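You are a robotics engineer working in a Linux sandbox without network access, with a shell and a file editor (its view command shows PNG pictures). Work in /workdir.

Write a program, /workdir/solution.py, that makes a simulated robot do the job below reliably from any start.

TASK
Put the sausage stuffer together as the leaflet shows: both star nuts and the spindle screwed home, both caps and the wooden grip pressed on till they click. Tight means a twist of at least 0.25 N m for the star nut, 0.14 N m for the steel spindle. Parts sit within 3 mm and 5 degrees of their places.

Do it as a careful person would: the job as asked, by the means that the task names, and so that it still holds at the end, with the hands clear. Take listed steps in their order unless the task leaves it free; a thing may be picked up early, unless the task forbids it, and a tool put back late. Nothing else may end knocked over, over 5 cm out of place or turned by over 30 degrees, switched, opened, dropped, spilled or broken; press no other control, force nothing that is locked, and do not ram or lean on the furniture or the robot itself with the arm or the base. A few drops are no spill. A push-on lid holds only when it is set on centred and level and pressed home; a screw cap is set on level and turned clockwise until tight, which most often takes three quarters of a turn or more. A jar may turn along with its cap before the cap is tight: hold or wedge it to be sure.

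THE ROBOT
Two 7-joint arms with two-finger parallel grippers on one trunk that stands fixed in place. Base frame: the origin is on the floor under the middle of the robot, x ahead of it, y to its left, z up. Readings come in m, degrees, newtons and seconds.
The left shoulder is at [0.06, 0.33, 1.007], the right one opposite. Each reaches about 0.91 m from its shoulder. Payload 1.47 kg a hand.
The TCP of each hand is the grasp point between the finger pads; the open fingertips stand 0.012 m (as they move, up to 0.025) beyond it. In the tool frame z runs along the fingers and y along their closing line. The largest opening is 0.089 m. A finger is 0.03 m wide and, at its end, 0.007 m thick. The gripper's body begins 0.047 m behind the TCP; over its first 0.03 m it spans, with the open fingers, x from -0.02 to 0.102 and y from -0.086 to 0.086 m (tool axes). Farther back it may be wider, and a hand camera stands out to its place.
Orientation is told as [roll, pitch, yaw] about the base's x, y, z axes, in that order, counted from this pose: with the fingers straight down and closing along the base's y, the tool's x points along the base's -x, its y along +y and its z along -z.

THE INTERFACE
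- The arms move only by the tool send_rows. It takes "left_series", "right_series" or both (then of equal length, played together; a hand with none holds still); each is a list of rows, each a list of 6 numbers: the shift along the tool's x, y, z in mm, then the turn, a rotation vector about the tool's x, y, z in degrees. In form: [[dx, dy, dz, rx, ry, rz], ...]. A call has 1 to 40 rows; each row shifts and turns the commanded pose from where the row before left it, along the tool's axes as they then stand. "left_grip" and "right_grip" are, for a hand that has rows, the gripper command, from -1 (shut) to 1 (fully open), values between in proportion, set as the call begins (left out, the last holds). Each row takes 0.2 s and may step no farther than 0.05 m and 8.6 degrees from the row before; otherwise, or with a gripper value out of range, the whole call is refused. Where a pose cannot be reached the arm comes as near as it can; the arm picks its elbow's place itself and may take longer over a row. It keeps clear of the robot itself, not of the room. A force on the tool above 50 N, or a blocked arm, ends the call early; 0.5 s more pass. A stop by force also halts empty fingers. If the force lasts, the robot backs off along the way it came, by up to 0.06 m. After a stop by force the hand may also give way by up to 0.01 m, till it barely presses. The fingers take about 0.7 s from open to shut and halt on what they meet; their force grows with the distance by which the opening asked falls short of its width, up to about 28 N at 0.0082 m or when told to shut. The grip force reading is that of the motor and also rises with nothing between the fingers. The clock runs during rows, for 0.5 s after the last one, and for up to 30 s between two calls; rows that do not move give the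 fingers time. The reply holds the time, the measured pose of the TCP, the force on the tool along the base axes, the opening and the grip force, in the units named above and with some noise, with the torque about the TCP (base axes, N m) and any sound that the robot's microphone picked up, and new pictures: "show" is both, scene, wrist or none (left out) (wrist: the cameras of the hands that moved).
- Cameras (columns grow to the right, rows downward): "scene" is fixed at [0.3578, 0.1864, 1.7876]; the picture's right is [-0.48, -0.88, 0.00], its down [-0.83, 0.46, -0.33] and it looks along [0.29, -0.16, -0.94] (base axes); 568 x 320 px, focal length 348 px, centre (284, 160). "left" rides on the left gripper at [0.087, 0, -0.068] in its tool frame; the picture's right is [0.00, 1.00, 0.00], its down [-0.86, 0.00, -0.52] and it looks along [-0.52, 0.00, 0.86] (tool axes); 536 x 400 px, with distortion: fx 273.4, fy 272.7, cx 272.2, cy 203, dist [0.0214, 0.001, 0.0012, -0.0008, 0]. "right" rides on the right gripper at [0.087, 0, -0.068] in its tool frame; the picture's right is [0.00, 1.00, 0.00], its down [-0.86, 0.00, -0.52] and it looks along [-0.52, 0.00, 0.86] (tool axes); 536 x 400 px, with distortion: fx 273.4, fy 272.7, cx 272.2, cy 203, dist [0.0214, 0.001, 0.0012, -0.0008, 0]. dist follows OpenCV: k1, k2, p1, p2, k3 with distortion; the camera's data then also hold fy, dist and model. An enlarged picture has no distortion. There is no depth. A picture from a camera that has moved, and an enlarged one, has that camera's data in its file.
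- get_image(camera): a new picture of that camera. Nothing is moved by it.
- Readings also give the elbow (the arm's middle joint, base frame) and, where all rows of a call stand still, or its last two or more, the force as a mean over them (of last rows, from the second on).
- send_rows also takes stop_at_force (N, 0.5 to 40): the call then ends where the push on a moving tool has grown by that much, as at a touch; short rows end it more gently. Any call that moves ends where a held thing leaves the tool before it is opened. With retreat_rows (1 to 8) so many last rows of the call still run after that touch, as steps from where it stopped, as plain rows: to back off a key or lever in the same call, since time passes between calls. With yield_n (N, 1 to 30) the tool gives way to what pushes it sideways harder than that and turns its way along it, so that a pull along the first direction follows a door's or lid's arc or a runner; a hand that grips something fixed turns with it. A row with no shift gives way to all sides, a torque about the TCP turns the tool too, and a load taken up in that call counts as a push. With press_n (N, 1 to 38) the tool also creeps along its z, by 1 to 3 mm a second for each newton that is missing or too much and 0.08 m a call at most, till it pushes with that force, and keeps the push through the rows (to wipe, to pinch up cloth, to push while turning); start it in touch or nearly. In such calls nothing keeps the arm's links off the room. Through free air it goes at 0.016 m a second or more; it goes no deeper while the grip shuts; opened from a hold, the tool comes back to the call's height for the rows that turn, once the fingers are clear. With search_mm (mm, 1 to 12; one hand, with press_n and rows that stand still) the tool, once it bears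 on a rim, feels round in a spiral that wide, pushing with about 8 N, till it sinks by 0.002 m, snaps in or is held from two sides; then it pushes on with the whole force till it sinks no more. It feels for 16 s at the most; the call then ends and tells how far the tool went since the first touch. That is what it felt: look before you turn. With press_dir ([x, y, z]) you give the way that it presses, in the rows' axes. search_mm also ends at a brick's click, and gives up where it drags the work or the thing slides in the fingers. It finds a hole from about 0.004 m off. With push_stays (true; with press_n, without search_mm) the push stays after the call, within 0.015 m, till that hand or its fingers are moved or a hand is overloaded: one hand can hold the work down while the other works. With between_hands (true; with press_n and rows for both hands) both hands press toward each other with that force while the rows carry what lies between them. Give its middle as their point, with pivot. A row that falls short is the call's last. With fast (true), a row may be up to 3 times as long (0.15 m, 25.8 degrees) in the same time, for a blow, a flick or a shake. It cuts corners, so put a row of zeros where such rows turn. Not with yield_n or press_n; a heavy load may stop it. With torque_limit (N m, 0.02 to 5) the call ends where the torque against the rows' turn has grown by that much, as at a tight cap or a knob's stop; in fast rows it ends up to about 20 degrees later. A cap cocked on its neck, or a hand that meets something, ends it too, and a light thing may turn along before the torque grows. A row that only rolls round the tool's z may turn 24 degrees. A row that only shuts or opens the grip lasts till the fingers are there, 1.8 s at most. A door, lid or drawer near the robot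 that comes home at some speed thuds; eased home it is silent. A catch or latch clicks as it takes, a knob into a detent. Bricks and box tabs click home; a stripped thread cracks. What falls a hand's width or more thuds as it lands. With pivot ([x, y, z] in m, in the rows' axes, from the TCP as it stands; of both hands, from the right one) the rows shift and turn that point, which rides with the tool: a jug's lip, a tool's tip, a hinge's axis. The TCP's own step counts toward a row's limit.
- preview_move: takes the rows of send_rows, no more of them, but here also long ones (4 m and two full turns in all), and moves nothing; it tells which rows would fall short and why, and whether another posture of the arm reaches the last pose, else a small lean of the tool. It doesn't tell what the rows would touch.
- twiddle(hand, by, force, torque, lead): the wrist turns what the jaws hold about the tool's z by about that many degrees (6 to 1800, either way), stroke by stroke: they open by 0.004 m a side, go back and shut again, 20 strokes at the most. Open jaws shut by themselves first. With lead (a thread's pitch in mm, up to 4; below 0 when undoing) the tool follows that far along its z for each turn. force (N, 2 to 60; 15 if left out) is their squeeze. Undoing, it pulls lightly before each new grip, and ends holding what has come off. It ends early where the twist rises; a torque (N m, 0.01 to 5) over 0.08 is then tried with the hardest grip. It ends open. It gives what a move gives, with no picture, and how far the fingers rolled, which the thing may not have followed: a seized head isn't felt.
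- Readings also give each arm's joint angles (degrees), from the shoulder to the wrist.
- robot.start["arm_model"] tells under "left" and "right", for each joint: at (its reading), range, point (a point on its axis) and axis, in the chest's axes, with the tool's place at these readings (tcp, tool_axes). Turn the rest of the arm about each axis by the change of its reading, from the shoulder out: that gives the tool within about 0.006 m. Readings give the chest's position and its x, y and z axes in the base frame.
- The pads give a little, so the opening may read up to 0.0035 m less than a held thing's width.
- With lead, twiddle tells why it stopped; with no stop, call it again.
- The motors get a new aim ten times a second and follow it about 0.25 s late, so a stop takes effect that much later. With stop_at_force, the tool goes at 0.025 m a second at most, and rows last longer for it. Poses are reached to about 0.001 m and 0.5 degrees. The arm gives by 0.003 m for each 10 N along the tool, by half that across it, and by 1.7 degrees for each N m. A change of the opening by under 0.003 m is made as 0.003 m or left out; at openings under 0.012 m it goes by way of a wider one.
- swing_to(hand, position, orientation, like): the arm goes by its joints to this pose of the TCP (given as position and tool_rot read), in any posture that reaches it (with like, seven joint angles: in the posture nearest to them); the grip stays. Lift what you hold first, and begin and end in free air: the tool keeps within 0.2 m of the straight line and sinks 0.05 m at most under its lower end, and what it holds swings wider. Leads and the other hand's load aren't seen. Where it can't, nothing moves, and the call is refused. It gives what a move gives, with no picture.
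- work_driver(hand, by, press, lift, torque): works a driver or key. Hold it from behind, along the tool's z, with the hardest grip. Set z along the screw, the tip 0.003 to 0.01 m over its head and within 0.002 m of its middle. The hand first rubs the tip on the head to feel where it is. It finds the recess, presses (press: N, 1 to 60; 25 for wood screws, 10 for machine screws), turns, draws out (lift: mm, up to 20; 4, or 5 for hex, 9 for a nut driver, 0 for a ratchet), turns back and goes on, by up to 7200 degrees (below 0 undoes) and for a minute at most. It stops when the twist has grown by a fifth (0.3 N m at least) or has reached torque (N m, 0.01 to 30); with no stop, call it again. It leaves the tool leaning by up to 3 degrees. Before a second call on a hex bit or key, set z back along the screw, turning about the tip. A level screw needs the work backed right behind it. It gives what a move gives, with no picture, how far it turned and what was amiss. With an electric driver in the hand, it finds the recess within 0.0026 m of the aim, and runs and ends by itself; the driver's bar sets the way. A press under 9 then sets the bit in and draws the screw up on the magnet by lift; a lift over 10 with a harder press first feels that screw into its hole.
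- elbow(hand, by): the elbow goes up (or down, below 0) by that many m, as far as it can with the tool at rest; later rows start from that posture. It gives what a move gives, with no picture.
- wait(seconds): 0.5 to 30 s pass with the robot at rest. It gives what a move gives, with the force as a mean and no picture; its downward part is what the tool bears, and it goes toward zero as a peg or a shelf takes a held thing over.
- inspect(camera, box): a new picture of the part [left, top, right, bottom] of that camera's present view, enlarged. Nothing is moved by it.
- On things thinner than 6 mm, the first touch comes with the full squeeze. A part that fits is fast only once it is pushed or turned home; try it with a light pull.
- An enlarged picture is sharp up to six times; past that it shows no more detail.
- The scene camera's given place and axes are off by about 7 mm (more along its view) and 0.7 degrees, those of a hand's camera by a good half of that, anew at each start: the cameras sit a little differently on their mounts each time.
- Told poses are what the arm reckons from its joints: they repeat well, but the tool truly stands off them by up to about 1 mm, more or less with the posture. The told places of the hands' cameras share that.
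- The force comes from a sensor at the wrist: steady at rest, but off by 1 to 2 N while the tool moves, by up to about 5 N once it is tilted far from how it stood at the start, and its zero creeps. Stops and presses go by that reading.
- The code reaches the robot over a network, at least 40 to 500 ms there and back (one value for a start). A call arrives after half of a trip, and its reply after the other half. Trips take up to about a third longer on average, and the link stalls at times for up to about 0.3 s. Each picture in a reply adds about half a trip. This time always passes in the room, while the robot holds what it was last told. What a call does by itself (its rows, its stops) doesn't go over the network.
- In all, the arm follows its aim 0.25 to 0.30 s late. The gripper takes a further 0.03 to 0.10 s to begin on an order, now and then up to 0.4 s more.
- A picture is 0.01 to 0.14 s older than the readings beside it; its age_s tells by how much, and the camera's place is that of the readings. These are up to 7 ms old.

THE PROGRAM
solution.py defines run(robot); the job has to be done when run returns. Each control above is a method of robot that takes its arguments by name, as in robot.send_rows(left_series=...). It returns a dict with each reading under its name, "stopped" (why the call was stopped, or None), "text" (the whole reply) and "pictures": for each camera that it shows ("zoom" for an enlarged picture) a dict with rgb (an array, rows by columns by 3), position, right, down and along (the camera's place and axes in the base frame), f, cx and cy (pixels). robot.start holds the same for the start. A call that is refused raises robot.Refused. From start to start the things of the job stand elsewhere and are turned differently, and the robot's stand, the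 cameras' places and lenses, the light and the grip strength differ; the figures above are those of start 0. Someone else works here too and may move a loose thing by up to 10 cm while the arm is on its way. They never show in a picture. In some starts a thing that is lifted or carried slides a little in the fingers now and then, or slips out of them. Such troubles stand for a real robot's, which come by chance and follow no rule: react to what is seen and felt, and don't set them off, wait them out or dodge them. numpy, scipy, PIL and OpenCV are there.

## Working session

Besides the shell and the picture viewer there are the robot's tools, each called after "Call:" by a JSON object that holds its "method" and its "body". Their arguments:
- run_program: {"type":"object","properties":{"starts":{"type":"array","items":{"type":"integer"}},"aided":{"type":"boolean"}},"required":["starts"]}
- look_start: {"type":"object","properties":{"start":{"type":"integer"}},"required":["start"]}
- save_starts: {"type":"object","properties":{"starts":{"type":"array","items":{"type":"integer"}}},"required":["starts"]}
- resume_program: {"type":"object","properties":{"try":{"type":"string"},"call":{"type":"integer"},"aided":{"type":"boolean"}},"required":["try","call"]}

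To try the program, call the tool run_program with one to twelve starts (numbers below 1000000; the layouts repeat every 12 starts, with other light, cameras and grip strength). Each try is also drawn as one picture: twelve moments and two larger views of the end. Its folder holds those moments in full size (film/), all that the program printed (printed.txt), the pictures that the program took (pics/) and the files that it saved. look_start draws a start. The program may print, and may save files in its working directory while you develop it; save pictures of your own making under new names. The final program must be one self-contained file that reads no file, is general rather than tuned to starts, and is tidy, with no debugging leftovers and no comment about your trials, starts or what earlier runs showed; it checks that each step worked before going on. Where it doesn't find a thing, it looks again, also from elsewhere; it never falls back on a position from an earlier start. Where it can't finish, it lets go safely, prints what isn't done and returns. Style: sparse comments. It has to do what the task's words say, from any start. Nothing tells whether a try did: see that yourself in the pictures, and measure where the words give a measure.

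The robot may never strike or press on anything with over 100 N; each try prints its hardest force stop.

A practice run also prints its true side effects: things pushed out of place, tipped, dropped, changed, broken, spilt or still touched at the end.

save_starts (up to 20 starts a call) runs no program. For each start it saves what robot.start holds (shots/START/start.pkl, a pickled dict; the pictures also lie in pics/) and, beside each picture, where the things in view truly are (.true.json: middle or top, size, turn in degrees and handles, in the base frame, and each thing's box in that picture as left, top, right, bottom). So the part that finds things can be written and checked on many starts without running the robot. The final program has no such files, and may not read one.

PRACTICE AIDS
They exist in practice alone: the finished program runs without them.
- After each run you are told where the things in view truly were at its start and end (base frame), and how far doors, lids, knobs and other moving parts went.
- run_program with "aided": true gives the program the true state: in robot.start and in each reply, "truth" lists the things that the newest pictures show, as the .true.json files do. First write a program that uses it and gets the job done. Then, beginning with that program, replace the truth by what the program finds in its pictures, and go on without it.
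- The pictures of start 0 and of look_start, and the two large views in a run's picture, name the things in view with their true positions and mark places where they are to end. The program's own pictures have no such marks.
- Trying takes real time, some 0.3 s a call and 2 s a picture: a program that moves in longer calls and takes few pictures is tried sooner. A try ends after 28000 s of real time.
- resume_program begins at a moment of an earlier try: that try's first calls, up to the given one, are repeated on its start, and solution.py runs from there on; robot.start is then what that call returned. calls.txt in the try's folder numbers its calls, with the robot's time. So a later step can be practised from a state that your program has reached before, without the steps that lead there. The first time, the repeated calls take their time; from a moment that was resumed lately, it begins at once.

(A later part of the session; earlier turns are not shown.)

```bash
cd /workdir; cat src/a_math.py src/e_arm.py src/g_plan.py
```

```text
"""Assembles the sausage stuffer: finds each part with the hand cameras, plans a grip for it and fits it."""
from collections import namedtuple
from contextlib import suppress
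from functools import lru_cache
from itertools import islice, product

import cv2
import numpy as np
from scipy.spatial.transform import Rotation

MM = 0.001
X, Y, Z = np.eye(3)


class Trouble(Exception):
    """A step did not work out; the part, if given, is not where it was thought to be."""

    def __init__(self, text, part=None):
        super().__init__(text)
        self.part = part


def first(items):
    return items[0]


# ---------------------------------------------------------------- poses

def dot(a, b):
    return np.einsum("...i,...i->...", a, b)


def norm(v):
    return np.sqrt(dot(v, v))


def unit(v):
    v = np.asarray(v, float)
    return v / (norm(v)[..., None] + 1e-12)


def pose(rotation=None, position=(0, 0, 0)):
    T = np.eye(4)
    if rotation is not None:
        T[:3, :3] = rotation
    T[:3, 3] = position
    return T


def shift(v):
    return pose(None, v)


def lifted(T, height):
    return shift(Z * height) @ T


def at_height(T, height):
    return lifted(T, height - T[2, 3])


def mm(x, y, z):
    return np.array([x, y, z]) * MM


def turn(axis, degrees, about=(0, 0, 0)):
    R = Rotation.from_rotvec(unit(axis) * np.radians(degrees)).as_matrix()
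    return pose(R, about - R @ about)


def inv(T):
    return np.linalg.inv(T)


def apply(T, points):
    return points @ T[..., :3, :3].swapaxes(-1, -2) + (T[:3, 3] if T.ndim == 2 else T[:, None, :3, 3])


def rotvec(R):
    return Rotation.from_matrix(R[..., :3, :3]).as_rotvec()


def nudged(T, step, about):
    R = Rotation.from_rotvec(step[3:]).as_matrix()
    return pose(R, about - R @ about + step[:3]) @ T


def angle(a, b):
    return np.degrees(np.arccos(np.clip(np.sum(unit(a) * unit(b), -1), -1, 1)))


def heading(v):
    return np.degrees(np.arctan2(v[..., 1], v[..., 0]))


def level(degrees):
    a = np.radians(degrees)
    return np.stack([np.cos(a), np.sin(a), 0 * a], -1)


def frame(z, y, position=(0, 0, 0)):
    z = unit(z)
    x = unit(np.cross(y, z))
    return pose(np.c_[x, np.cross(z, x), z], position)


def between(A, B, share):
    R = Rotation.from_rotvec(rotvec(inv(A) @ B) * share).as_matrix()
    return pose(A[:3, :3] @ R, A[:3, 3] + (B[:3, 3] - A[:3, 3]) * share)


def gap(A, B):
    return norm(A[:3, 3] - B[:3, 3]), np.degrees(norm(rotvec(inv(A) @ B)))


def alike(A, B, millimetres, degrees):
    return np.less(gap(A, B), (millimetres * MM, degrees)).all()


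# ---------------------------------------------------------------- arms

UPPER, FORE, WRIST = mm(52.5, 0, 293), mm(-77.5, 0, 342.5), mm(-76, 0, 246.8)
LIMITS = np.radians([[-175, -116, -175, -3, -175, -95, -175], [175, 118, 175, 181, 175, 178, 175]])
STRETCH = 0.643
OPEN = 88.8 * MM
PICTURE = np.array([536, 400])
MOUNT = frame([-0.5175, 0, 0.8557], [-0.8557, 0, -0.5175], mm(86.54, 0, -67.7))
DOWN = np.diag([-1.0, 1.0, -1.0])


def steps(poses, length=0.04, degrees=8.0):
    path = []
    for A, B in zip(poses, poses[1:]):
        distance, rotation = gap(A, B)
        count = int(np.ceil(max(distance / length, rotation / degrees, 1e-9)))
        path += [between(A, B, (i + 1) / count) for i in range(count)]
    return path


class Linkage:
    """Kinematics of one arm; joint angles in radians, all counted the right-handed way."""

    def __init__(self, shoulder):
        self.shoulder = shoulder

    def forward(self, q):
        R, p = np.eye(3), self.shoulder
        points, axes = [], []
        for j, (c, s) in enumerate(zip(np.cos(q), np.sin(q))):
            points.append(p)
            axes.append(R[:, 2 - j % 2])
            R = R @ ([[c, 0, s], [0, 1, 0], [-s, 0, c]] if j % 2 else [[c, -s, 0], [s, c, 0], [0, 0, 1]])
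            p = p + R @ {2: UPPER, 3: FORE, 5: WRIST}.get(j, np.zeros(3))
        return pose(R * [-1, -1, 1], p), np.array(points), np.array(axes)

    def follow(self, q, path):
        """The postures that the arm takes along a path, or None where it would fall short."""
        postures = []
        for T in path:
            for _ in range(15):
                now, points, axes = self.forward(q)
                error = np.r_[T[:3, 3] - now[:3, 3], 0.2 * rotvec(T[:3, :3] @ now[:3, :3].T)]
                if norm(error) < 0.3 * MM:
                    break
                J = np.c_[np.cross(axes, now[:3, 3] - points), 0.2 * axes]
                q = q + J @ np.linalg.solve(J.T @ J + 5e-5 * np.eye(6), error)
            if norm(error) > MM or (q < LIMITS[0] + 0.08).any() or (q > LIMITS[1] - 0.08).any():
                return None
            postures.append(q)
        return postures

    def strain(self, q4, q5, q6, q7, elbow, wrist):
        reach = wrist - self.shoulder
        sideways = unit(np.cross(Z, reach)) * np.sign(self.shoulder[1])
        raised = unit(Z - unit(reach) * unit(reach)[..., 2:])
        swivel = np.arctan2(dot(elbow - self.shoulder, sideways), dot(elbow - self.shoulder, raised))
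        by_trunk = np.clip((0.30 - norm(reach[..., :2])) / 0.03, 0, 3) * np.clip((0.08 - reach[..., 2]) / 0.04, 0, 3)
        return (((swivel - 0.03) / 0.9) ** 2 + (q5 / 2.0) ** 4 + (q7 / 2.6) ** 8 + np.exp(-(q6 / 0.25) ** 2)
                + (q6 < 0) * (0.7 + (q6 / 1.2) ** 4) + (q6 / 2.5) ** 8 + (q4 / 2.8) ** 16 + by_trunk
                + np.exp((norm(reach) - STRETCH) / 0.006))

    def strain_at(self, q):
        return self.strain(*q[3:], *self.forward(q)[1][3:5])

    def solve(self, poses):
        """For each pose: the least strain (infinite out of reach), its posture, and points along its forearm."""
        poses = np.reshape(poses, (-1, 4, 4))
        rolls = np.radians(np.arange(-160, 161, 10))
        outward = np.einsum("nij,kj->nki", poses[:, :3, :3], level(-np.degrees(rolls)))
        wrists = (poses[:, :3, 3] - WRIST[2] * poses[:, :3, 2])[:, None] + WRIST[0] * outward
        lengths = norm(wrists - self.shoulder)
        n, k = np.nonzero((lengths < STRETCH) & (lengths > 0.2))
        a, b, length = norm(UPPER), norm(FORE), lengths[n, k]
        line = (wrists[n, k] - self.shoulder) / length[:, None]
        fore = np.arccos((length ** 2 + b * b - a * a) / (2 * length * b)) - np.arctan(FORE[0] / FORE[2])
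        upper = np.arccos((length ** 2 + a * a - b * b) / (2 * length * a)) + np.arctan(UPPER[0] / UPPER[2])
        A, B = dot(poses[n, :3, 2], line), dot(outward[n, k], line)
        solvable = np.tile(np.flatnonzero(np.hypot(A, B) > np.abs(np.cos(fore))), 2)
        n, k, line, fore, upper, A, B = (v[solvable] for v in (n, k, line, fore, upper, A, B))
        z, u = poses[n, :3, 2], outward[n, k]
        q6 = np.arctan2(B, A) + np.repeat([-1, 1], len(n) // 2) * np.arccos(np.cos(fore) / np.hypot(A, B))
        forearm = np.cos(q6)[:, None] * z + np.sin(q6)[:, None] * u
        hinge, knuckle = unit(np.cross(line, forearm)), np.cross(u, z)
        q5 = np.arctan2(dot(knuckle, np.cross(forearm, hinge)), dot(knuckle, hinge))
        arm = np.cos(upper)[:, None] * line - np.sin(upper)[:, None] * np.cross(hinge, line)
        elbow = self.shoulder + UPPER[2] * arm + UPPER[0] * np.cross(hinge, arm)
        strain = self.strain(fore + upper, q5, q6, rolls[k], elbow, wrists[n, k])
        order = np.argsort(strain)
        best = order[np.unique(n[order], return_index=True)[1]]
        best = best[strain[best] < 7]
        arm, hinge = arm[best], hinge[best]
        pivot = unit(np.cross(Z, arm))
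        pivot *= np.sign(dot(pivot, hinge))[:, None]
        costs, postures = np.full(len(poses), np.inf), np.zeros((len(poses), 7))
        costs[n[best]] = strain[best]
        postures[n[best]] = np.c_[np.arctan2(-pivot[:, 0], pivot[:, 1]), np.arctan2(dot(arm, np.cross(pivot, Z)), arm[:, 2]),
                                  np.arctan2(dot(hinge, np.cross(arm, pivot)), dot(hinge, pivot)),
                                  (fore + upper)[best], q5[best], q6[best], rolls[k[best]]]
        forearms = np.tile(self.shoulder + Z, (len(poses), 6, 1))
        forearms[n[best]] = wrists[n[best], k[best], None] - forearm[best, None] * np.linspace(0, 0.3, 6)[:, None]
        return costs, postures, forearms

    def drawn_in(self, T):
        """The pose, moved toward the shoulder as far as the reach demands."""
        outward = level(np.arange(-150, 151, 10)) @ T[:3, :3].T
        for _ in range(40):
            reach = T[:3, 3] - WRIST[2] * T[:3, 2] - self.shoulder
            if norm(reach + WRIST[0] * outward).min() < STRETCH - 0.006:
                break
            T = shift(-0.004 * unit(reach * [1, 1, 0])) @ T
        return T

    def upward(self, T, height, length=0.02):
        return [self.drawn_in(stage) for stage in steps([T, lifted(T, height)], length)]


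class Arm(Linkage):
    def __init__(self, robot, side):
        sign = 1 if side == "left" else -1
        super().__init__(np.array(robot.start["chest position"]) + [0.06, 0.33 * sign, 0])
        self.robot, self.side = robot, side
        self.signs = np.array([-sign, 1, -sign, 1, -sign, 1, -1])
        self.rest = frame(-Z, level(20 * sign - 90), self.shoulder + 0.34 * level(20 * sign) + 0.1 * Z)
        self.mount, self.mount_support = MOUNT, 0.0
        self.held = self.hold = self.held_width = self.room = None
        self.clicked = False
        self.read(robot.start)
        self.aim = self.tool

    def read(self, reply):
        rotation = Rotation.from_euler("xyz", reply[self.side + "_tool_rot"], degrees=True)
        self.tool = pose(rotation.as_matrix() @ DOWN, reply[self.side + "_position"])
        self.q = np.radians(reply[self.side + "_joint angles"]) * self.signs
        self.force, self.torque = np.array(reply[self.side + "_force"]), np.array(reply[self.side + "_torque"])
        self.width, self.squeeze = reply[self.side + "_gripper_width"], reply[self.side + "_grasp_force"]
        self.clicked |= any(word in str(reply.get("heard")) for word in ("snap", "click"))
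        if self.held and self.width < self.held_width - 4 * MM:
            part, self.held, self.aim = self.held, None, self.tool
            raise Trouble(f"the {part.name} slipped out of the fingers", part)
        return reply

    @property
    def calibrated(self):
        return self.mount_support > 0.6

    def twist(self, point):
        """The torque on the tool about the upright axis through a point."""
        return self.torque[2] + np.cross(self.tool[:3, 3] - point, self.force)[2]

    def take(self, part, hold):
        self.held, self.hold, self.held_width = part, hold, self.width

    def call(self, control, **arguments):
        reply = self.read(getattr(self.robot, control)(hand=self.side, **arguments))
        self.aim = self.tool
        return reply

    def run(self, path, opening=None, **options):
        """Sends a path of poses as rows. Gives the reason for a stop, if there was one."""
        if opening is not None:
            options[self.side + "_grip"] = float(np.clip(2 * opening / OPEN - 1, -1, 1))
        for i in range(0, len(path), 40):
            poses = np.array([self.aim, *path[i:i + 40]])
            moves = inv(poses[:-1]) @ poses[1:]
            rows = np.c_[moves[:, :3, 3] / MM, np.degrees(rotvec(moves))].round(4).tolist()
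            reply = self.read(self.robot.send_rows(**{self.side + "_series": rows}, **options))
            self.aim = poses[-1]
            if "on the row's line" in reply["text"]:
                self.aim = min(steps(poses, 0.2 * MM, 0.3), key=lambda T: np.dot(gap(T, self.tool), [1, MM]))
            elif reply["stopped"] or "is now the measured one" in reply["text"]:
                self.aim = self.tool
            lost = "press_n" in options or "yield_n" in options or not alike(self.aim, self.tool, 12, 4)
            self.aim = between(self.aim, self.tool, 1.0 if lost else 0.25 * (norm(self.force) < 2))
            if reply["stopped"]:
                return reply["stopped"]
        return None

    def move(self, *poses, length=0.04, degrees=8.0, **options):
        return self.run(steps([self.aim, *poses], length, degrees), **options)

    def glide(self, *poses, **options):
        stopped = self.move(*poses, **options)
        if stopped:
            raise Trouble(f"the {self.side} arm was stopped: {stopped}")

    def climb(self, height, length=0.02):
        self.glide(*self.upward(self.aim, height, length))

    def jaws(self, opening):
        self.run([self.aim], opening)

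    def settle(self):
        self.read(self.robot.wait(seconds=0.5))

    def swing(self, T, goal):
        """Goes by the joints to a pose high in free air and a posture, in stages if need be."""
        for count in (1, 2, 4):
            posture, start = self.q, self.aim
            with suppress(self.robot.Refused):
                for share in (np.arange(count) + 1) / count:
                    q = posture + (goal - posture) * share
                    rotation = (self.forward(q)[0] if share < 1 else T)[:3, :3] @ DOWN
                    self.call("swing_to", position=between(start, T, share)[:3, 3].tolist(),
                              orientation=Rotation.from_matrix(rotation).as_euler("xyz", degrees=True).tolist(),
                              like=np.degrees(q * self.signs).tolist())
                return

    def snap(self, box):
        return self.robot.inspect(camera=self.side, box=[float(v) for v in box])["pictures"]["zoom"]

    def view_of(self, picture, position):
        tool = pose((camera_of(picture) @ inv(MOUNT))[:3, :3], position)
        screens = [(finger_shape(round(self.width / MM / 0.4) * 0.4), tool)]
        if self.held:
            screens.append((self.held.shape, tool @ self.hold))
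        return View(picture, tool @ self.mount, screens)

    def look(self, points, margin=12 * MM):
        """An enlarged view of the points, taken at rest."""
        self.settle()
        p = apply(inv(self.tool @ self.mount), points)
        p = p[p[:, 2] > 0.03]
        uv = PICTURE / 2 + [4, 3] + 273 * p[:, :2] / p[:, 2:]
        within = ((uv > 5) & (uv < PICTURE - 5)).all(1)
        if not within.any():
            raise Trouble(f"the {self.side} camera could not be brought to bear")
        uv, pad = uv[within], 273 * margin / p[within, 2:]
        low, high = (uv - pad).min(0), (uv + pad).max(0)
        half = PICTURE / 2 * np.clip(((high - low) / PICTURE).max(), 1 / 6, 0.97)
        middle = np.clip((low + high) / 2, half, PICTURE - half)
        return self.view_of(self.snap([*(middle - half), *(middle + half)]), self.tool[:3, 3])

    def panorama(self):
        """The whole picture at twice the resolution, pieced together from four enlargements, and the tool's place."""
        size = 2 * PICTURE - 40
        whole = {"f": 546.0, "cx": size[0] / 2 + 8, "cy": size[1] / 2 + 6}
        canvas = np.zeros((*size[::-1], 3), np.float32)
        filled = np.zeros(size[::-1], bool)
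        for corner in np.array([(0, 0), (1, 0), (0, 1), (1, 1)]) * PICTURE * 0.48:
            tile = self.snap([*corner, *(corner + PICTURE * 0.52)])
            k = whole["f"] / tile["f"]
            warp = np.c_[k * np.eye(2), [whole[c] - 0.5 - k * (tile[c] - 0.5) for c in ("cx", "cy")]]
            piece = cv2.warpAffine(tile["rgb"].astype(np.float32), warp, size, borderMode=cv2.BORDER_REPLICATE) + 1
            covers = cv2.warpAffine(np.ones(tile["rgb"].shape[:2]), warp, size) > 0.99
            if (covers & filled).any():
                piece *= canvas[covers & filled].mean(0) / piece[covers & filled].mean(0)
            canvas[covers] = piece[covers]
            filled |= covers
        return {**tile, **whole, "rgb": np.clip(canvas, 0, 255).astype(np.uint8)}, self.tool[:3, 3]

    def calibrate(self, pictures):
        """Finds how the camera sits on its mount from the outline of the open fingers."""
        views = [View(picture, MOUNT) for picture in pictures]
        across = np.arange(-15, 15.1, 1.5)
        offsets = lattice(across, across, np.arange(-28, 28.1, 2)) @ MOUNT[:3, :3].T * MM
        rough = scan([(FINGER_EDGES, np.eye(4))], offsets, views)[1]
        support, fine = refine([(FINGER_EDGES, rough)], views, leeway([10] * 3, [1] * 3),
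                               reaches=(1.5, 1.5, 1, 1, 0.6, 0.6, 0.4, 0.4), sway=1e-5)
        if support > self.mount_support and not self.calibrated:
            self.mount, self.mount_support = inv(fine) @ MOUNT, support



# ---------------------------------------------------------------- planning

Move = namedtuple("Move", "cost arm grasps grasp index", defaults=[np.inf, None, None, None, None])
Relay = namedtuple("Relay", "cost move stop", defaults=[np.inf, Move(), None])
# Clearance sideways (cells) and upward (mm), and what it costs to go without it.
MARGINS = ((1, 0.7, np.inf), (2, 1.3, 1.5), (4, 1.9, 0.6), (8, 4, 0.3))


def roll_of(T):
    """Which side of a lying part is down, in degrees about its own axis."""
    return heading(-T[2, :3]) if abs(T[2, 2]) < 0.7 else 0.0


class Planner:
    """Chooses grips and paths over the relief of all but the given parts."""

    def __init__(self, bench, *without):
        self.bench = bench
        self.heights = bench.heights(bench.others(*without))
        self.layers = [cv2.dilate(self.heights, disc(cells)) + above * MM for cells, above, _ in MARGINS]
        self.arm_layer = cv2.dilate(self.heights, np.ones((71, 71))) + 0.06

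    def sunk(self, layer, points):
        return (layer[self.bench.cells(points)] - points[..., 2]).max(-1)

    def clearing(self, points):
        """How far the points have to rise to be well clear of the relief."""
        return self.sunk(self.layers[-1], points)

    def cost(self, arm, poses, hand, lift=0.0):
        """What each tool pose costs in strain, lean and lack of room; it must also be in reach when lifted."""
        flat = np.reshape(poses, (-1, 4, 4))
        _, first, same = np.unique(flat.reshape(-1, 16).round(4) @ np.sqrt(np.arange(2, 18) + 0.3), True, True)
        flat, costs = flat[first], np.full(len(first), np.inf)
        near = (norm(flat[:, :3, 3] - WRIST[2] * flat[:, :3, 2] - arm.shoulder) < STRETCH - WRIST[0]) & (flat[:, 2, 2] < 0.1)
        for chunk in np.array_split(np.flatnonzero(near), near.sum() // 500 + 1):
            strain, postures, forearms = arm.solve(flat[chunk])
            if lift:
                strain = np.maximum(strain, arm.solve(lifted(flat[chunk], lift))[0])
            good = np.isfinite(strain) & (self.sunk(self.arm_layer, forearms) < 0)
            chunk, points = chunk[good], apply(flat[chunk[good]], hand)
            cells = self.bench.cells(points)
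            costs[chunk] = strain[good] + (angle(flat[chunk, :3, 2], -Z) / 45) ** 1.5 + sum(
                np.where((layer[cells] > points[..., 2]).any(1), margin[2], 0) for layer, margin in zip(self.layers, MARGINS))
        return costs[same].reshape(np.shape(poses)[:-2])

    @staticmethod
    def fits(cloud, grasps, tool):
        """Whether the open hand comes down round these points, and shuts, without meeting them."""
        shut, wide = grasps.width + 1.5, grasps.opening - 2
        for boxes, heights in ((hand_boxes(shut, wide), [0]), (hand_boxes(wide, wide + 4), np.arange(-1.4, 45, 4))):
            points = apply(inv(tool), np.concatenate([cloud - Z * height * MM for height in heights]))
            boxes = boxes + np.array([(-1.2, 1.2), (0, 0), (0, 0)]) * MM
            if any(((points > box[:, 0]) & (points < box[:, 1])).all(1).any() for box in boxes):
                return False
        return True

    def choose(self, arms, part, source, targets, entry, extra=0.0, stroke=0):
        """The cheapest way to bring a part from its pose to one of the targets, and there to turn it by a stroke."""
        cloud = np.concatenate([apply(T, shape.cloud) for shape, T in self.bench.group(part, source)])
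        best = Move()
        for arm, grasps in product(arms, part.grasps):
            hand, poses = hand_points(grasps.width, grasps.opening), turn(Z, roll_of(source) * grasps.round) @ grasps.poses
            picks = grasps.costs + self.cost(arm, source @ poses, hand, 0.04) + 4 * (poses[:, :3, 1] @ source[2, :3]) ** 2
            usable = np.flatnonzero(picks < best.cost)
            if len(usable):
                places = np.max([self.cost(arm, (targets @ turn(Z, -spin))[:, None] @ poses[usable], hand, entry + 0.015)
                                 for spin in range(0, stroke + 1, 30)], 0)
                totals = places + np.reshape(extra, (-1, 1)) + picks[usable]
                for k in np.argsort(totals.min(0)):
                    if totals[:, k].min() < best.cost and self.fits(cloud, grasps, source @ poses[usable[k]]):
                        best = Move(totals[:, k].min(), arm, grasps, poses[usable[k]], totals[:, k].argmin())
        return best

    def touch(self, arms, part):
        """The cheapest way to set the shut fingertips on a part's top."""
        tips = Grasps((0, 0, part.shape.dense[:, 2].max() / MM), 0, (0.1,), leans=range(0, 31, 5), offsets=(0,), room=0)
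        costs = np.array([self.cost(arm, part.pose @ tips.poses, hand_points(0, 0), 0.02) for arm in arms])
        which, k = np.unravel_index(costs.argmin(), costs.shape)
        return Move(costs.min(), arms[which], tips, tips.poses[k]) if np.isfinite(costs.min()) else Move()

    def free_spots(self, arms, radius):
        """Level, empty places on or between the boards, the handiest first."""
        bench = self.bench
        uneven = cv2.morphologyEx(self.heights, cv2.MORPH_GRADIENT, None) > 2 * MM
        taken = self.heights > bench.floor + 2 * MM
        even, room = (CELL * cv2.distanceTransform(np.uint8(~mask), cv2.DIST_L2, 5).ravel() for mask in (uneven | taken, taken))
        inside = (np.abs(apply(bench.back, bench.places)[:, :2]) < np.array([0.13, 0.44]) - radius).all(1)
        reach = np.max([norm((bench.places - arm.shoulder)[:, :2]) for arm in arms], 0)
        costs = np.where(inside & (even > radius + 5 * MM), np.abs(reach - 0.56) - 2 * np.minimum(room - radius, 0.05), np.inf)
        while np.isfinite(costs.min()):
            spot = bench.places[costs.argmin()]
            yield spot + Z * bench.floor.flat[costs.argmin()]
            costs[norm(bench.places - spot) < 0.05] = np.inf

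    def relay(self, arms, part, onward):
        """The best stopover for a part; `onward` prices the rest of the way."""
        best = Relay()
        facet = 360 / (part.folds or 360)
        for tilt in part.rests:
            rest = turn(Y, tilt) @ turn(Z, -facet * round(roll_of(part.pose) / facet))
            points = apply(rest, part.shape.cloud)
            foot = (points.min(0) + points.max(0) * [1, 1, 0]) / [2, 2, 1]
            for spot in islice(self.free_spots(arms, norm((points - foot)[:, :2]).max()), 3):
                stops = np.array([shift(spot) @ turn(Z, yaw) @ shift(-foot) @ rest for yaw in range(0, 360, 30)])
                kinds = 12 if tilt else 12 // (part.folds or 12)
                rests = np.tile([onward(stop) for stop in stops[:kinds]], 12 // kinds)
                move = self.choose(arms, part, part.pose, stops, 0.02, 2 * rests)
                if move.arm and move.cost - rests[move.index] < best.cost:
                    best = Relay(move.cost - rests[move.index], move, stops[move.index])
                if best.cost < 6:
                    return best
        return best

    def route(self, arm, goal, load, slack):
        """A path that the arm can follow to the goal, or to above it, with the load's points in the clear.

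        A held part is carried low; an empty hand passes over the height of all loose parts. The last posture may be
        more strained than the best by `slack`."""
        (least,), (posture,), _ = arm.solve(goal)
        by_joints = [pose(arm.forward(arm.q + (posture - arm.q) * share)[0][:3, :3], between(arm.aim, goal, share)[:3, 3])
                     for share in np.arange(1, 8) / 8]
        for stages, low in product(([], by_joints), (True, False)[not arm.held:]):
            path = np.array([arm.aim, *steps([arm.aim, *stages, goal], 0.015, 5)])
            apart = norm(path[:, None, :2, 3] - path[:, :2, 3])
            if low:
                path[1:-1, 2, 3] = path[:, 2, 3].min()
            elif not arm.held:
                cruise = path[:, 2, 3] + TABLE + 0.16 - apply(path, load)[..., 2].min(1)
                ramps = (path[[0, -1], 2, 3] + 2 * np.maximum(apart[:, [0, -1]] - 0.02, 0)).min(1)
                path[:, 2, 3] = np.maximum(path[:, 2, 3], np.minimum(cruise, ramps))
            for _ in range(3):
                sunk = np.maximum(self.clearing(apply(path, load)) + 8 * MM, self.sunk(self.arm_layer, arm.solve(path)[2]))
                need = np.maximum(path[:, 2, 3], (path[:, 2, 3] + sunk - 1.5 * np.maximum(apart - 0.015, 0)).max(1))
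                need[-1] = path[-1, 2, 3] + max(sunk[-1], 0)
                path[:, 2, 3] = np.minimum(np.maximum.accumulate(need), np.maximum.accumulate(need[::-1])[::-1])
                path = np.array([arm.drawn_in(T) for T in path])
            path = steps([arm.aim, *path], 0.025)
            postures = arm.follow(arm.q, path)
            if postures and (np.abs(postures[-1] - posture)[3:].max() < 1.2 or arm.strain_at(postures[-1]) < least + slack):
                return path
        return None
```

```bash
cd /workdir; cat src/d_vision.py src/f_bench.py
```

```text
# ---------------------------------------------------------------- pictures

# Middle and spread of log(red / green), log(blue / green) and log(brightness), with the table's wood as the reference.
TABLE_TONE = np.array([153, 128, 89], np.float32)
TONES = {"green": ((-0.34, -0.19, 4.5), (0.13, 0.10, 0.5)), "pink": ((0.38, -0.11, 4.95), (0.12, 0.08, 0.4)),
         "white": ((0.02, -0.08, 5.32), (0.07, 0.10, 0.25)), "black": ((0.0, -0.01, 3.9), (0.10, 0.12, 0.75)),
         "yellow": ((0.24, -1.5, 5.1), (0.14, 0.80, 0.6)), "red": ((1.05, -0.14, 4.9), (0.50, 0.20, 0.7)),
         "wood": ((0.33, -0.58, 4.9), (0.11, 0.20, 0.5)), "steel": ((0.0, -0.04, 5.0), (0.09, 0.12, 0.7)),
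         "blue": ((-0.24, 0.17, 4.85), (0.12, 0.12, 0.5)), "table": ((0.18, -0.36, 4.9), (0.09, 0.18, 0.7))}
SEEN = 0.25  # the least support by picture edges at which a thing counts as seen


def camera_of(picture):
    return frame(picture["along"], picture["down"], picture["position"])


def thinned(items, most):
    return items if len(items) <= most else items[(spread(most) * len(items)).astype(int)]


def slopes_of(rgb):
    soft = cv2.GaussianBlur(rgb.astype(np.float32), (0, 0), 0.9)
    light = cv2.blur(soft.mean(2), (21, 21))[..., None] + 30
    return [cv2.Sobel(soft, -1, dx, 1 - dx, scale=1 / 8) / light for dx in (1, 0)]


class View:
    """A picture with its camera, and the (shape, pose) pairs that always stand in its way."""

    def __init__(self, picture, camera, screens=()):
        self.rgb, self.f = picture["rgb"], picture["f"]
        self.centre = np.array([picture["cx"], picture["cy"]]) - 0.5
        self.camera, self.screens = camera, list(screens)
        self.size = np.array(self.rgb.shape[1::-1])
        self.slopes = slopes_of(self.rgb)
        self.maps = self.tones = None

    @property
    def eye(self):
        return self.camera[:3, 3]

    def pixels(self, points):
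        p = (points - self.eye) @ self.camera[:3, :3]
        return self.centre + self.f * p[..., :2] / np.maximum(p[..., 2:], MM)

    def likeness(self, colour, points):
        """How well the picture matches the colour at each point, from 0 to 1."""
        if self.tones is None:
            soft = cv2.GaussianBlur(self.rgb.astype(np.float32), (0, 0), 0.8) + 4
            red, green, blue = soft.transpose(2, 0, 1)
            wood = soft[(red > 1.45 * blue) & (green > 1.15 * blue) & (red > 80)]
            soft *= TABLE_TONE / np.median(wood, 0) if len(wood) > 500 else 1
            self.tones = np.log(np.dstack([red / green, blue / green, soft.max(2)]))
        middle, scatter = np.array(TONES[colour], np.float32)
        uv = np.clip(self.pixels(points) + 0.5, 0, self.size - 1).astype(int)
        away = (self.tones[uv[:, 1], uv[:, 0]] - middle) / scatter
        return 1 / (1 + np.square(dot(away * away, away * away)))

    def frames(self, points):
        uv = self.pixels(points)
        return ((uv > 4) & (uv < self.size - 5)).all(1)

    def shows(self, points, screens=()):
        seen = self.frames(points)
        for shape, T in [*screens, *self.screens]:
            if seen.any():
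                back = inv(T)
                seen[seen] = ~shape.hides(apply(back, points[seen]), apply(back, self.eye))
        return seen

    def edges(self, group, screens=(), most=400):
        """Points and tangents of the edges that this view shows of a group of (shape, pose) pairs."""
        found = []
        for shape, T in group:
            rows = shape.edges[shape.outline(apply(inv(T), self.eye))] @ T[:3, :3].T
            rows[:, 0] += T[:3, 3]
            found.append(thinned(rows[self.frames(rows[:, 0])], most))
        points, tangents, *normals = np.concatenate(found).transpose(1, 0, 2)
        seen = self.shows(points + 0.3 * MM * unit(sum(normals)), [*group, *screens])
        seen &= norm(np.cross(unit(points - self.eye), tangents)) > 0.2
        return points[seen], tangents[seen]

    def trace(self, points, tangents, reach):
        """For each model edge point: its side direction, the picture edge's offset along it, and that edge's weight."""
        side = unit(np.cross(points - self.eye, tangents))
        uv = self.pixels(points)
        along = unit(self.pixels(points + 1e-4 * tangents) - uv)
        normal = along[:, ::-1] * [1, -1]
        scale = dot(self.pixels(points + 1e-4 * side) - uv, normal) / 1e-4 + 1e-9
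        span = int(np.clip(np.ceil(reach * np.median(np.abs(scale))), 2, 60)) + 1
        paces = np.arange(-span, span + 1)
        grid = uv[:, None] + normal[:, None] * paces[:, None]
        gx, gy = (sum(cv2.remap(slope, (grid + k * along[:, None]).astype(np.float32), None, cv2.INTER_LINEAR)
                      for k in (-2, 0, 2)) / 3 for slope in self.slopes)
        strength, skew = (norm(gx * d[:, :1, None] + gy * d[:, 1:, None]) for d in (normal, along))
        left, mid, right = strength[:, :-2], strength[:, 1:-1], strength[:, 2:]
        clear = np.maximum(mid - 2 * skew[:, 1:-1] - 0.006, 0)
        weight = clear / (clear + 0.02) * ((mid > left) & (mid >= right))
        best = np.arange(len(uv)), np.argmax(weight * np.exp(-1.5 * (paces[1:-1] / span) ** 2), 1)
        peak = 0.5 * (left[best] - right[best]) / np.minimum(left[best] - 2 * mid[best] + right[best], -1e-9)
        return side, (paces[1:-1][best[1]] + np.clip(peak, -1, 1)) / scale, weight[best]

    def response(self, points, tangents, offsets):
        """For each offset: the summed strength of like-running picture edges near the shifted points."""
        if self.maps is None:
            size = self.size * min(1.0, np.median(norm(points - self.eye)) / (self.f * 0.5 * MM))
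            gx, gy = slopes_of(cv2.resize(self.rgb, size.astype(int), interpolation=cv2.INTER_AREA))
            maps = []
            for c, s, _ in level(np.arange(12) * 15.0).tolist():
                clear = np.maximum(norm(gy * c - gx * s) - 1.5 * norm(gx * c + gy * s) - 0.006, 0)
                maps.append(cv2.GaussianBlur(cv2.dilate(255 * clear / (clear + 0.03), None), (0, 0), 1.0))
            self.maps = np.array(maps).astype(np.uint8)
        size = np.array(self.maps.shape[:0:-1])
        runs = np.round(heading(self.pixels(points + 1e-4 * tangents) - self.pixels(points)) / 15).astype(int) % 12
        uv = np.clip((self.pixels(points + offsets[:, None]) + 0.5) * (size / self.size), 0, size - 1).astype(int)
        return self.maps[runs, uv[..., 1], uv[..., 0]].sum(1) / 255


def scan(group, offsets, views, screens=()):
    """The score and motion of the offset at which a group's edges meet most picture edges."""
    total, count = np.zeros(len(offsets)), 15
    for view in views:
        points, tangents = view.edges(group, screens, 150)
        if len(points):
            total += view.response(points, tangents, offsets)
            count += len(points)
    return total.max() / count, shift(offsets[total.argmax()])


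def leeway(millimetres, degrees, axes=np.eye(4)):
    """How firmly a fit is held to its first guess: the standard deviations along and about the given axes."""
    both = np.kron(np.eye(2), axes[:3, :3])
    return both @ np.diag(np.r_[np.multiply(millimetres, MM), np.radians(degrees)] ** -2.0) @ both.T


def refine(group, views, firmness, screens=(), reaches=(3, 3, 2, 2, 1.2, 1.2, 0.7, 0.7), sway=0.002):
    """Fits a rigid group of (shape, pose) pairs to the picture edges. Gives its edges' support and its first pose.

    Each view as a whole may be off by the share sway of its distance."""
    about = apply(group[0][1], group[0][0].middle)
    state, support, found = np.zeros(6), 0.0, []
    for i, reach in enumerate(np.multiply(reaches, MM)):
        motion = nudged(np.eye(4), state, about)
        if i % 2 == 0:
            moved, back = [(shape, motion @ T) for shape, T in group], inv(motion)
            found = [(view, *view.edges(moved, screens)) for view in views]
        H, g, hits, count = firmness.copy(), -firmness @ state, 0.0, 5
        for view, points, tangents in found:
            if len(points):
                points = apply(motion @ back, points)
                side, offset, weight = view.trace(points, tangents, reach)
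                distance = np.median(norm(points - view.eye))
                weight = weight / (1 + (offset / max(reach / 2, 2 * distance / view.f)) ** 2) ** 2
                hits, count = hits + weight.sum(), count + len(points)
                J = np.c_[side, np.cross(points - about - state[:3], side), offset]
                N = J.T @ (J * weight[:, None]) / (0.3 * MM + distance / view.f) ** 2
                N -= N[:, :3] @ np.linalg.solve(N[:3, :3] + np.eye(3) / (sway * distance) ** 2, N[:3])
                H, g = H + N[:6, :6], g + N[:6, 6]
        state += np.linalg.solve(H, g)
        support = hits / count
    return support, nudged(group[0][1], state, about)


# ---------------------------------------------------------------- the bench

TABLE, BOARD_TOP = 0.720, 0.728
CELL, CORNER, CELLS = 1.5 * MM, np.array([-0.24, -0.66]), np.array([500, 880])
SEARCH_ORDER = "green", "pink", "white", "black", "red", "yellow", "steel", "wood"
FOUND = 0.13


def disc(radius):
    span = np.arange(-int(radius), int(radius) + 1)
    return (np.hypot(span, span[:, None]) <= radius).astype(np.uint8)


def nearest(views, T, count=4):
    return sorted(views, key=lambda view: norm(view.eye - T[:3, 3]))[:count]


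def raised(points, height):
    return np.c_[points[:, :2], np.broadcast_to(height, len(points))]


class Bench:
    """What is known of the table: its boards, the parts on it, and a relief of all their heights."""

    def __init__(self, origin, parts):
        self.origin, self.back, self.parts = origin, inv(origin), parts
        self.boards, self.misses = [], []
        self.places = apply(origin, raised(CORNER + CELL * lattice(*map(np.arange, CELLS)), 0))
        self.floor = np.full(CELLS, TABLE, np.float32)
        self.fixed, self.bed = self.floor.copy(), self.floor.copy()
        self.barred = np.zeros(CELLS, bool)

    def cells(self, points):
        index = np.clip((apply(self.back, points)[..., :2] - CORNER) / CELL + 0.5, 0, CELLS - 1).astype(int)
        return index[..., 0], index[..., 1]

    def group(self, part, T):
        """The shapes and poses of a part at this pose and of all that is fitted to it."""
        return [(part.shape, T)] + [pair for p in self.parts if p.parent is part for pair in self.group(p, T @ p.place)]

    def others(self, *parts):
        """The shapes and poses of all but these parts and what is fitted to them."""
        def apart(part):
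            return part not in parts and (apart(part.parent) if part.parent else part.place is not None)

        return [(part.shape, part.pose) for part in self.parts if apart(part)]

    def heights(self, things):
        heights = self.fixed.copy()
        for shape, T in things:
            points = apply(T, shape.dense)
            np.maximum.at(heights, self.cells(points), points[:, 2].astype(np.float32))
        return cv2.morphologyEx(heights, cv2.MORPH_CLOSE, None)

    def plan_view(self, views, colour, height, wanted):
        """For each cell of the table: how well the views agree that the colour is there at this height."""
        points = raised(self.places, cv2.dilate(self.floor, np.ones((15, 15))).ravel() + height)[wanted.ravel()]
        likes = np.array([view.likeness(colour, points) for view in views])
        likely = likes.max(0) > 0.2
        seen = np.array([view.shows(points[likely]) for view in views])
        plan = np.zeros(CELLS, np.float32)
        plan.flat[np.flatnonzero(wanted)[likely]] = (likes[:, likely] * seen).sum(0) / np.maximum(seen.sum(0), 1.5)
        return plan

    def guesses(self, part, views, wanted):
        """Poses at which the part's colour patch, seen from above, matches the views."""
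        found = []
        for tilt in part.tilts:
            rest = turn(Y, tilt)
            rest[2, 3] = -apply(rest, part.shape.cloud)[:, 2].min()
            skin = part.shape.skin[(part.shape.colours == part.colour) & (part.shape.skin[:, 1] @ rest[2, :3] > 0.3)]
            top = apply(rest, skin[~part.shape.hides(skin[:, 0] + MM * skin[:, 1], 10 * rest[2, :3]), 0])
            middle = top.mean(0)
            plan = self.plan_view(views, part.colour, middle[2], wanted)
            size = int(norm(top - middle).max() / CELL) + 5
            span = 360 if tilt else part.folds and 360 / part.folds
            for yaw in spread(span / np.clip(150 / size, 3, 15)) * span:
                patch = np.zeros((2 * size + 1, 2 * size + 1), np.float32)
                index = (apply(turn(Z, yaw), top - middle)[:, :2] / CELL + size + 0.5).astype(int)
                patch[index[:, 0], index[:, 1]] = 1
                patch = cv2.morphologyEx(patch, cv2.MORPH_CLOSE, disc(2))
                rim = cv2.dilate(patch, disc(4)) - cv2.dilate(patch, disc(1))
                match = cv2.filter2D(plan, -1, patch / patch.sum() - 0.8 * rim / rim.sum())
                for _ in range(3 if span else 10):
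                    i, j = np.unravel_index(match.argmax(), CELLS)
                    spot = raised(self.places[[match.argmax()]], self.floor[i, j])[0]
                    found.append((match[i, j], pose(self.origin[:3, :3], spot) @ turn(Z, yaw) @ shift(-middle * [1, 1, 0]) @ rest))
                    match[max(i - 8, 0):i + 9, max(j - 8, 0):j + 9] = -1
        best = max(score for score, _ in found)
        return [T for score, T in found if score > max(0.1, best * (0.6 if part.colour != "steel" else 0.35))]

    def settled(self, shape, T):
        """The pose, tipped and lowered till it lies on what is under it."""
        centre, leans = apply(T, shape.centroid), np.radians(lattice(*[np.arange(-15, 15.1, 0.75)] * 2))
        points = apply(T, shape.dense)
        points = thinned(points[points[:, 2] < points[:, 2].min() + 15 * MM], 1500)
        sunk = self.bed[self.cells(points)] - points[:, 2]
        lifts = (sunk - leans @ (points - centre)[:, :2].T).max(1)
        best = np.argmin(lifts + 2 * MM * norm(leans))
        return nudged(T, np.array([0, 0, lifts[best], leans[best, 1], -leans[best, 0], 0]), centre)

    def steady(self, part):
        """Whether a loose part stands on its whole foot."""
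        foot = apply(part.pose, part.shape.cloud[part.shape.cloud[:, 2] < 0.5 * MM])
        return (foot[:, 2] - self.bed[self.cells(foot)]).max() < 3 * MM

    def rested(self, part, T, views, screens):
        """Fits a part as it would come to lie, unless a free fit is clearly better. Gives support and pose."""
        def fitted(start, firmness):
            return refine([(part.shape, start)], views, firmness, screens + self.group(part, start)[1:])

        free_support, free = fitted(T, leeway([5, 5, 4], [6, 6, 10]))
        support, T = 0.0, free
        for _ in range(2):
            tilt = angle(T[:3, 2], Z)
            excess = min(tilt - np.array(part.tilts), key=abs)
            T = turn(np.cross(T[:3, 2], Z) + 1e-9 * X, excess, apply(T, part.shape.middle)) @ T
            support, T = fitted(self.settled(part.shape, T), leeway([5, 5, 0.3], [0.05, 0.05, 10]))
        leaning = angle(free[:3, 2], T[:3, 2]) > 2 or gap(free, T)[1] > 5
        return (free_support, free) if free_support > (1.12 if leaning else 1.5) * support else (support, T)

    def keyed(self, part, T, views, screens):
        """Turns a nearly symmetric part so that its pins lie where the views show them."""
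        if not part.key:
            return T
        pins, count = part.key
        turned = [T @ turn(Z, 360 * k / count) for k in range(count)]
        scores = [scan([(pins, P)], np.zeros((1, 3)), views, [(part.shape, P), *screens])[0] for P in turned]
        return turned[np.argmax(scores)]

    def agreement(self, part, T, views, screens):
        """How far the part's surface shows its colour, and the ground round it that of table, board or base."""
        def share(colours, points):
            seen = [points[view.shows(points, self.group(part, T) + screens)] for view in views]
            likes = np.concatenate([np.max([view.likeness(c, p) for c in colours], 0) for view, p in zip(views, seen)])
            return likes.sum() / (len(likes) + 1)

        skin = thinned(part.shape.skin[part.shape.colours == part.colour], 600)
        points, normals = apply(T, skin[:, 0] + 0.3 * MM * skin[:, 1]), skin[:, 1] @ T[:3, :3].T
        ground = points + 12 * MM * level(137.5 * np.arange(len(points)))
        ground = raised(ground, self.floor[self.cells(ground)])
        bare = share(("table", "blue", "green"), ground) * max(view.frames(ground).mean() for view in views)
        own = share([part.colour], points[normals[:, 2] > (0.3 if part.colour == "steel" else -0.5)])
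        return np.sqrt(own) * min(bare / 0.7, 1) ** 2

    def rated(self, part, T, views, screens):
        """Fits a part near a pose. Gives a score, 0 if too poor and lower where a close look missed it, and the pose."""
        support, T = self.rested(part, T, views, screens)
        score = support * self.agreement(part, T, views, screens)
        misses = sum(name == part.name and norm(spot - apply(T, part.shape.middle)) < 0.02 for name, spot in self.misses)
        return score * (score > FOUND) * 0.5 ** misses, T

    def seek(self, part, views):
        """The best score and pose for a part among the cells that nothing known takes up."""
        screens = self.others(part)
        taken = (self.heights(screens) > self.fixed + 2 * MM) | self.barred
        offsets = lattice(*[np.linspace(-1, 1, 9) * (3 * MM + part.shape.radius / 12)] * 2, np.arange(-8, 9, 4) * MM)
        trials = [(*scan([(part.shape, T)], offsets, nearest(views, T, 2)), T) for T in self.guesses(part, views, ~taken)]
        trials = [(score, motion @ T) for score, motion, T in sorted(trials, key=lambda trial: -trial[0])]
        tried, results = [], [(0.0, None)]
        for _, T in trials:
            if len(tried) < 6 and not any(alike(T, other, 12, 20) for other in tried):
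                tried.append(T)
                results.append(self.rated(part, T, nearest(views, T), screens))
        score, T = max(results, key=first)
        return (score, self.keyed(part, T, views, screens)) if score else (0.0, None)

    def map_boards(self, views):
        boards = []
        for _ in range(2):
            T = self.seek(Part("board", BOARD, "blue", 2), views)[1]
            if T is None:
                raise Trouble("a board was not found")
            boards.append(T if T[:3, 0] @ self.origin[:3, 1] < 0 else T @ turn(Z, 180))
            on_it = (np.abs(apply(inv(T), raised(self.places, TABLE))[:, :2]) < BOARD.cloud.max(0)[:2]).all(1)
            self.floor.flat[on_it] = self.fixed.flat[on_it] = BOARD_TOP
            self.barred.flat[on_it] = True
        self.boards = sorted(boards, key=lambda T: T[:3, 3] @ self.origin[:3, 1])
        self.bed = self.heights([(CRADLE, self.boards[1])])
        self.fixed = self.heights(zip((PEGS, CRADLE), self.boards))

    def map_leaflet(self, views):
        """Enters the standing leaflet as a ramp that rises behind the near edge of its white face."""
        flat = apply(self.back, self.places)[:, :2]
        behind = ((flat[:, 0] > 0.12) & (np.abs(flat[:, 1]) < 0.45)).reshape(CELLS)
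        white = cv2.morphologyEx(np.uint8(self.plan_view(views, "white", 0, behind) > 0.25), cv2.MORPH_CLOSE, disc(5))
        for contour in cv2.findContours(white, cv2.RETR_EXTERNAL, cv2.CHAIN_APPROX_SIMPLE)[0]:
            hull = CORNER + CELL * cv2.approxPolyDP(cv2.convexHull(contour), 3, True)[:, 0, ::-1]
            a, b = max(zip(hull, np.roll(hull, -1, 0)), key=lambda side: side[1][1] - side[0][1])
            if norm(b - a) > 0.11:
                along = unit(b - a)
                depth = (flat - a) @ [along[1], -along[0]] + 5 * MM
                under = (depth > 0) & (np.abs((flat - (a + b) / 2) @ along) < max(0.43 - norm(b - a) / 2, 0.22))
                self.fixed.flat[under] = TABLE + np.minimum(0.02 + 1.4 * depth[under], 0.27)
        self.fixed.flat[(flat[:, 0] < -0.15) & (flat[:, 1] > 0.5)] = TABLE + 0.3
        self.barred = cv2.dilate(np.uint8((self.fixed > BOARD_TOP + MM) & (self.floor < BOARD_TOP - MM)), disc(8)) > 0

    def update(self, views):
        """Seeks all loose parts; a known one keeps its pose unless the views speak clearly against it."""
        if not self.boards:
            self.map_boards(views)
        self.map_leaflet(views)
        loose = sorted((part for part in self.parts if not part.parent),
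                       key=lambda part: (SEARCH_ORDER.index(part.colour), -len(part.shape.cloud)))
        known = {part: self.rated(part, part.place, nearest(views, part.place), self.others(part))[0]
                 for part in loose if part.place is not None}
        for part, score in known.items():
            part.place = part.place if score else None
        for part in loose:
            score, T = self.seek(part, views)
            part.place = T if score > 1.3 * known.get(part, 0) else part.place

    def doubt(self, part):
        if part and not part.parent:
            self.misses.append((part.name, apply(part.pose, part.shape.middle)))
```

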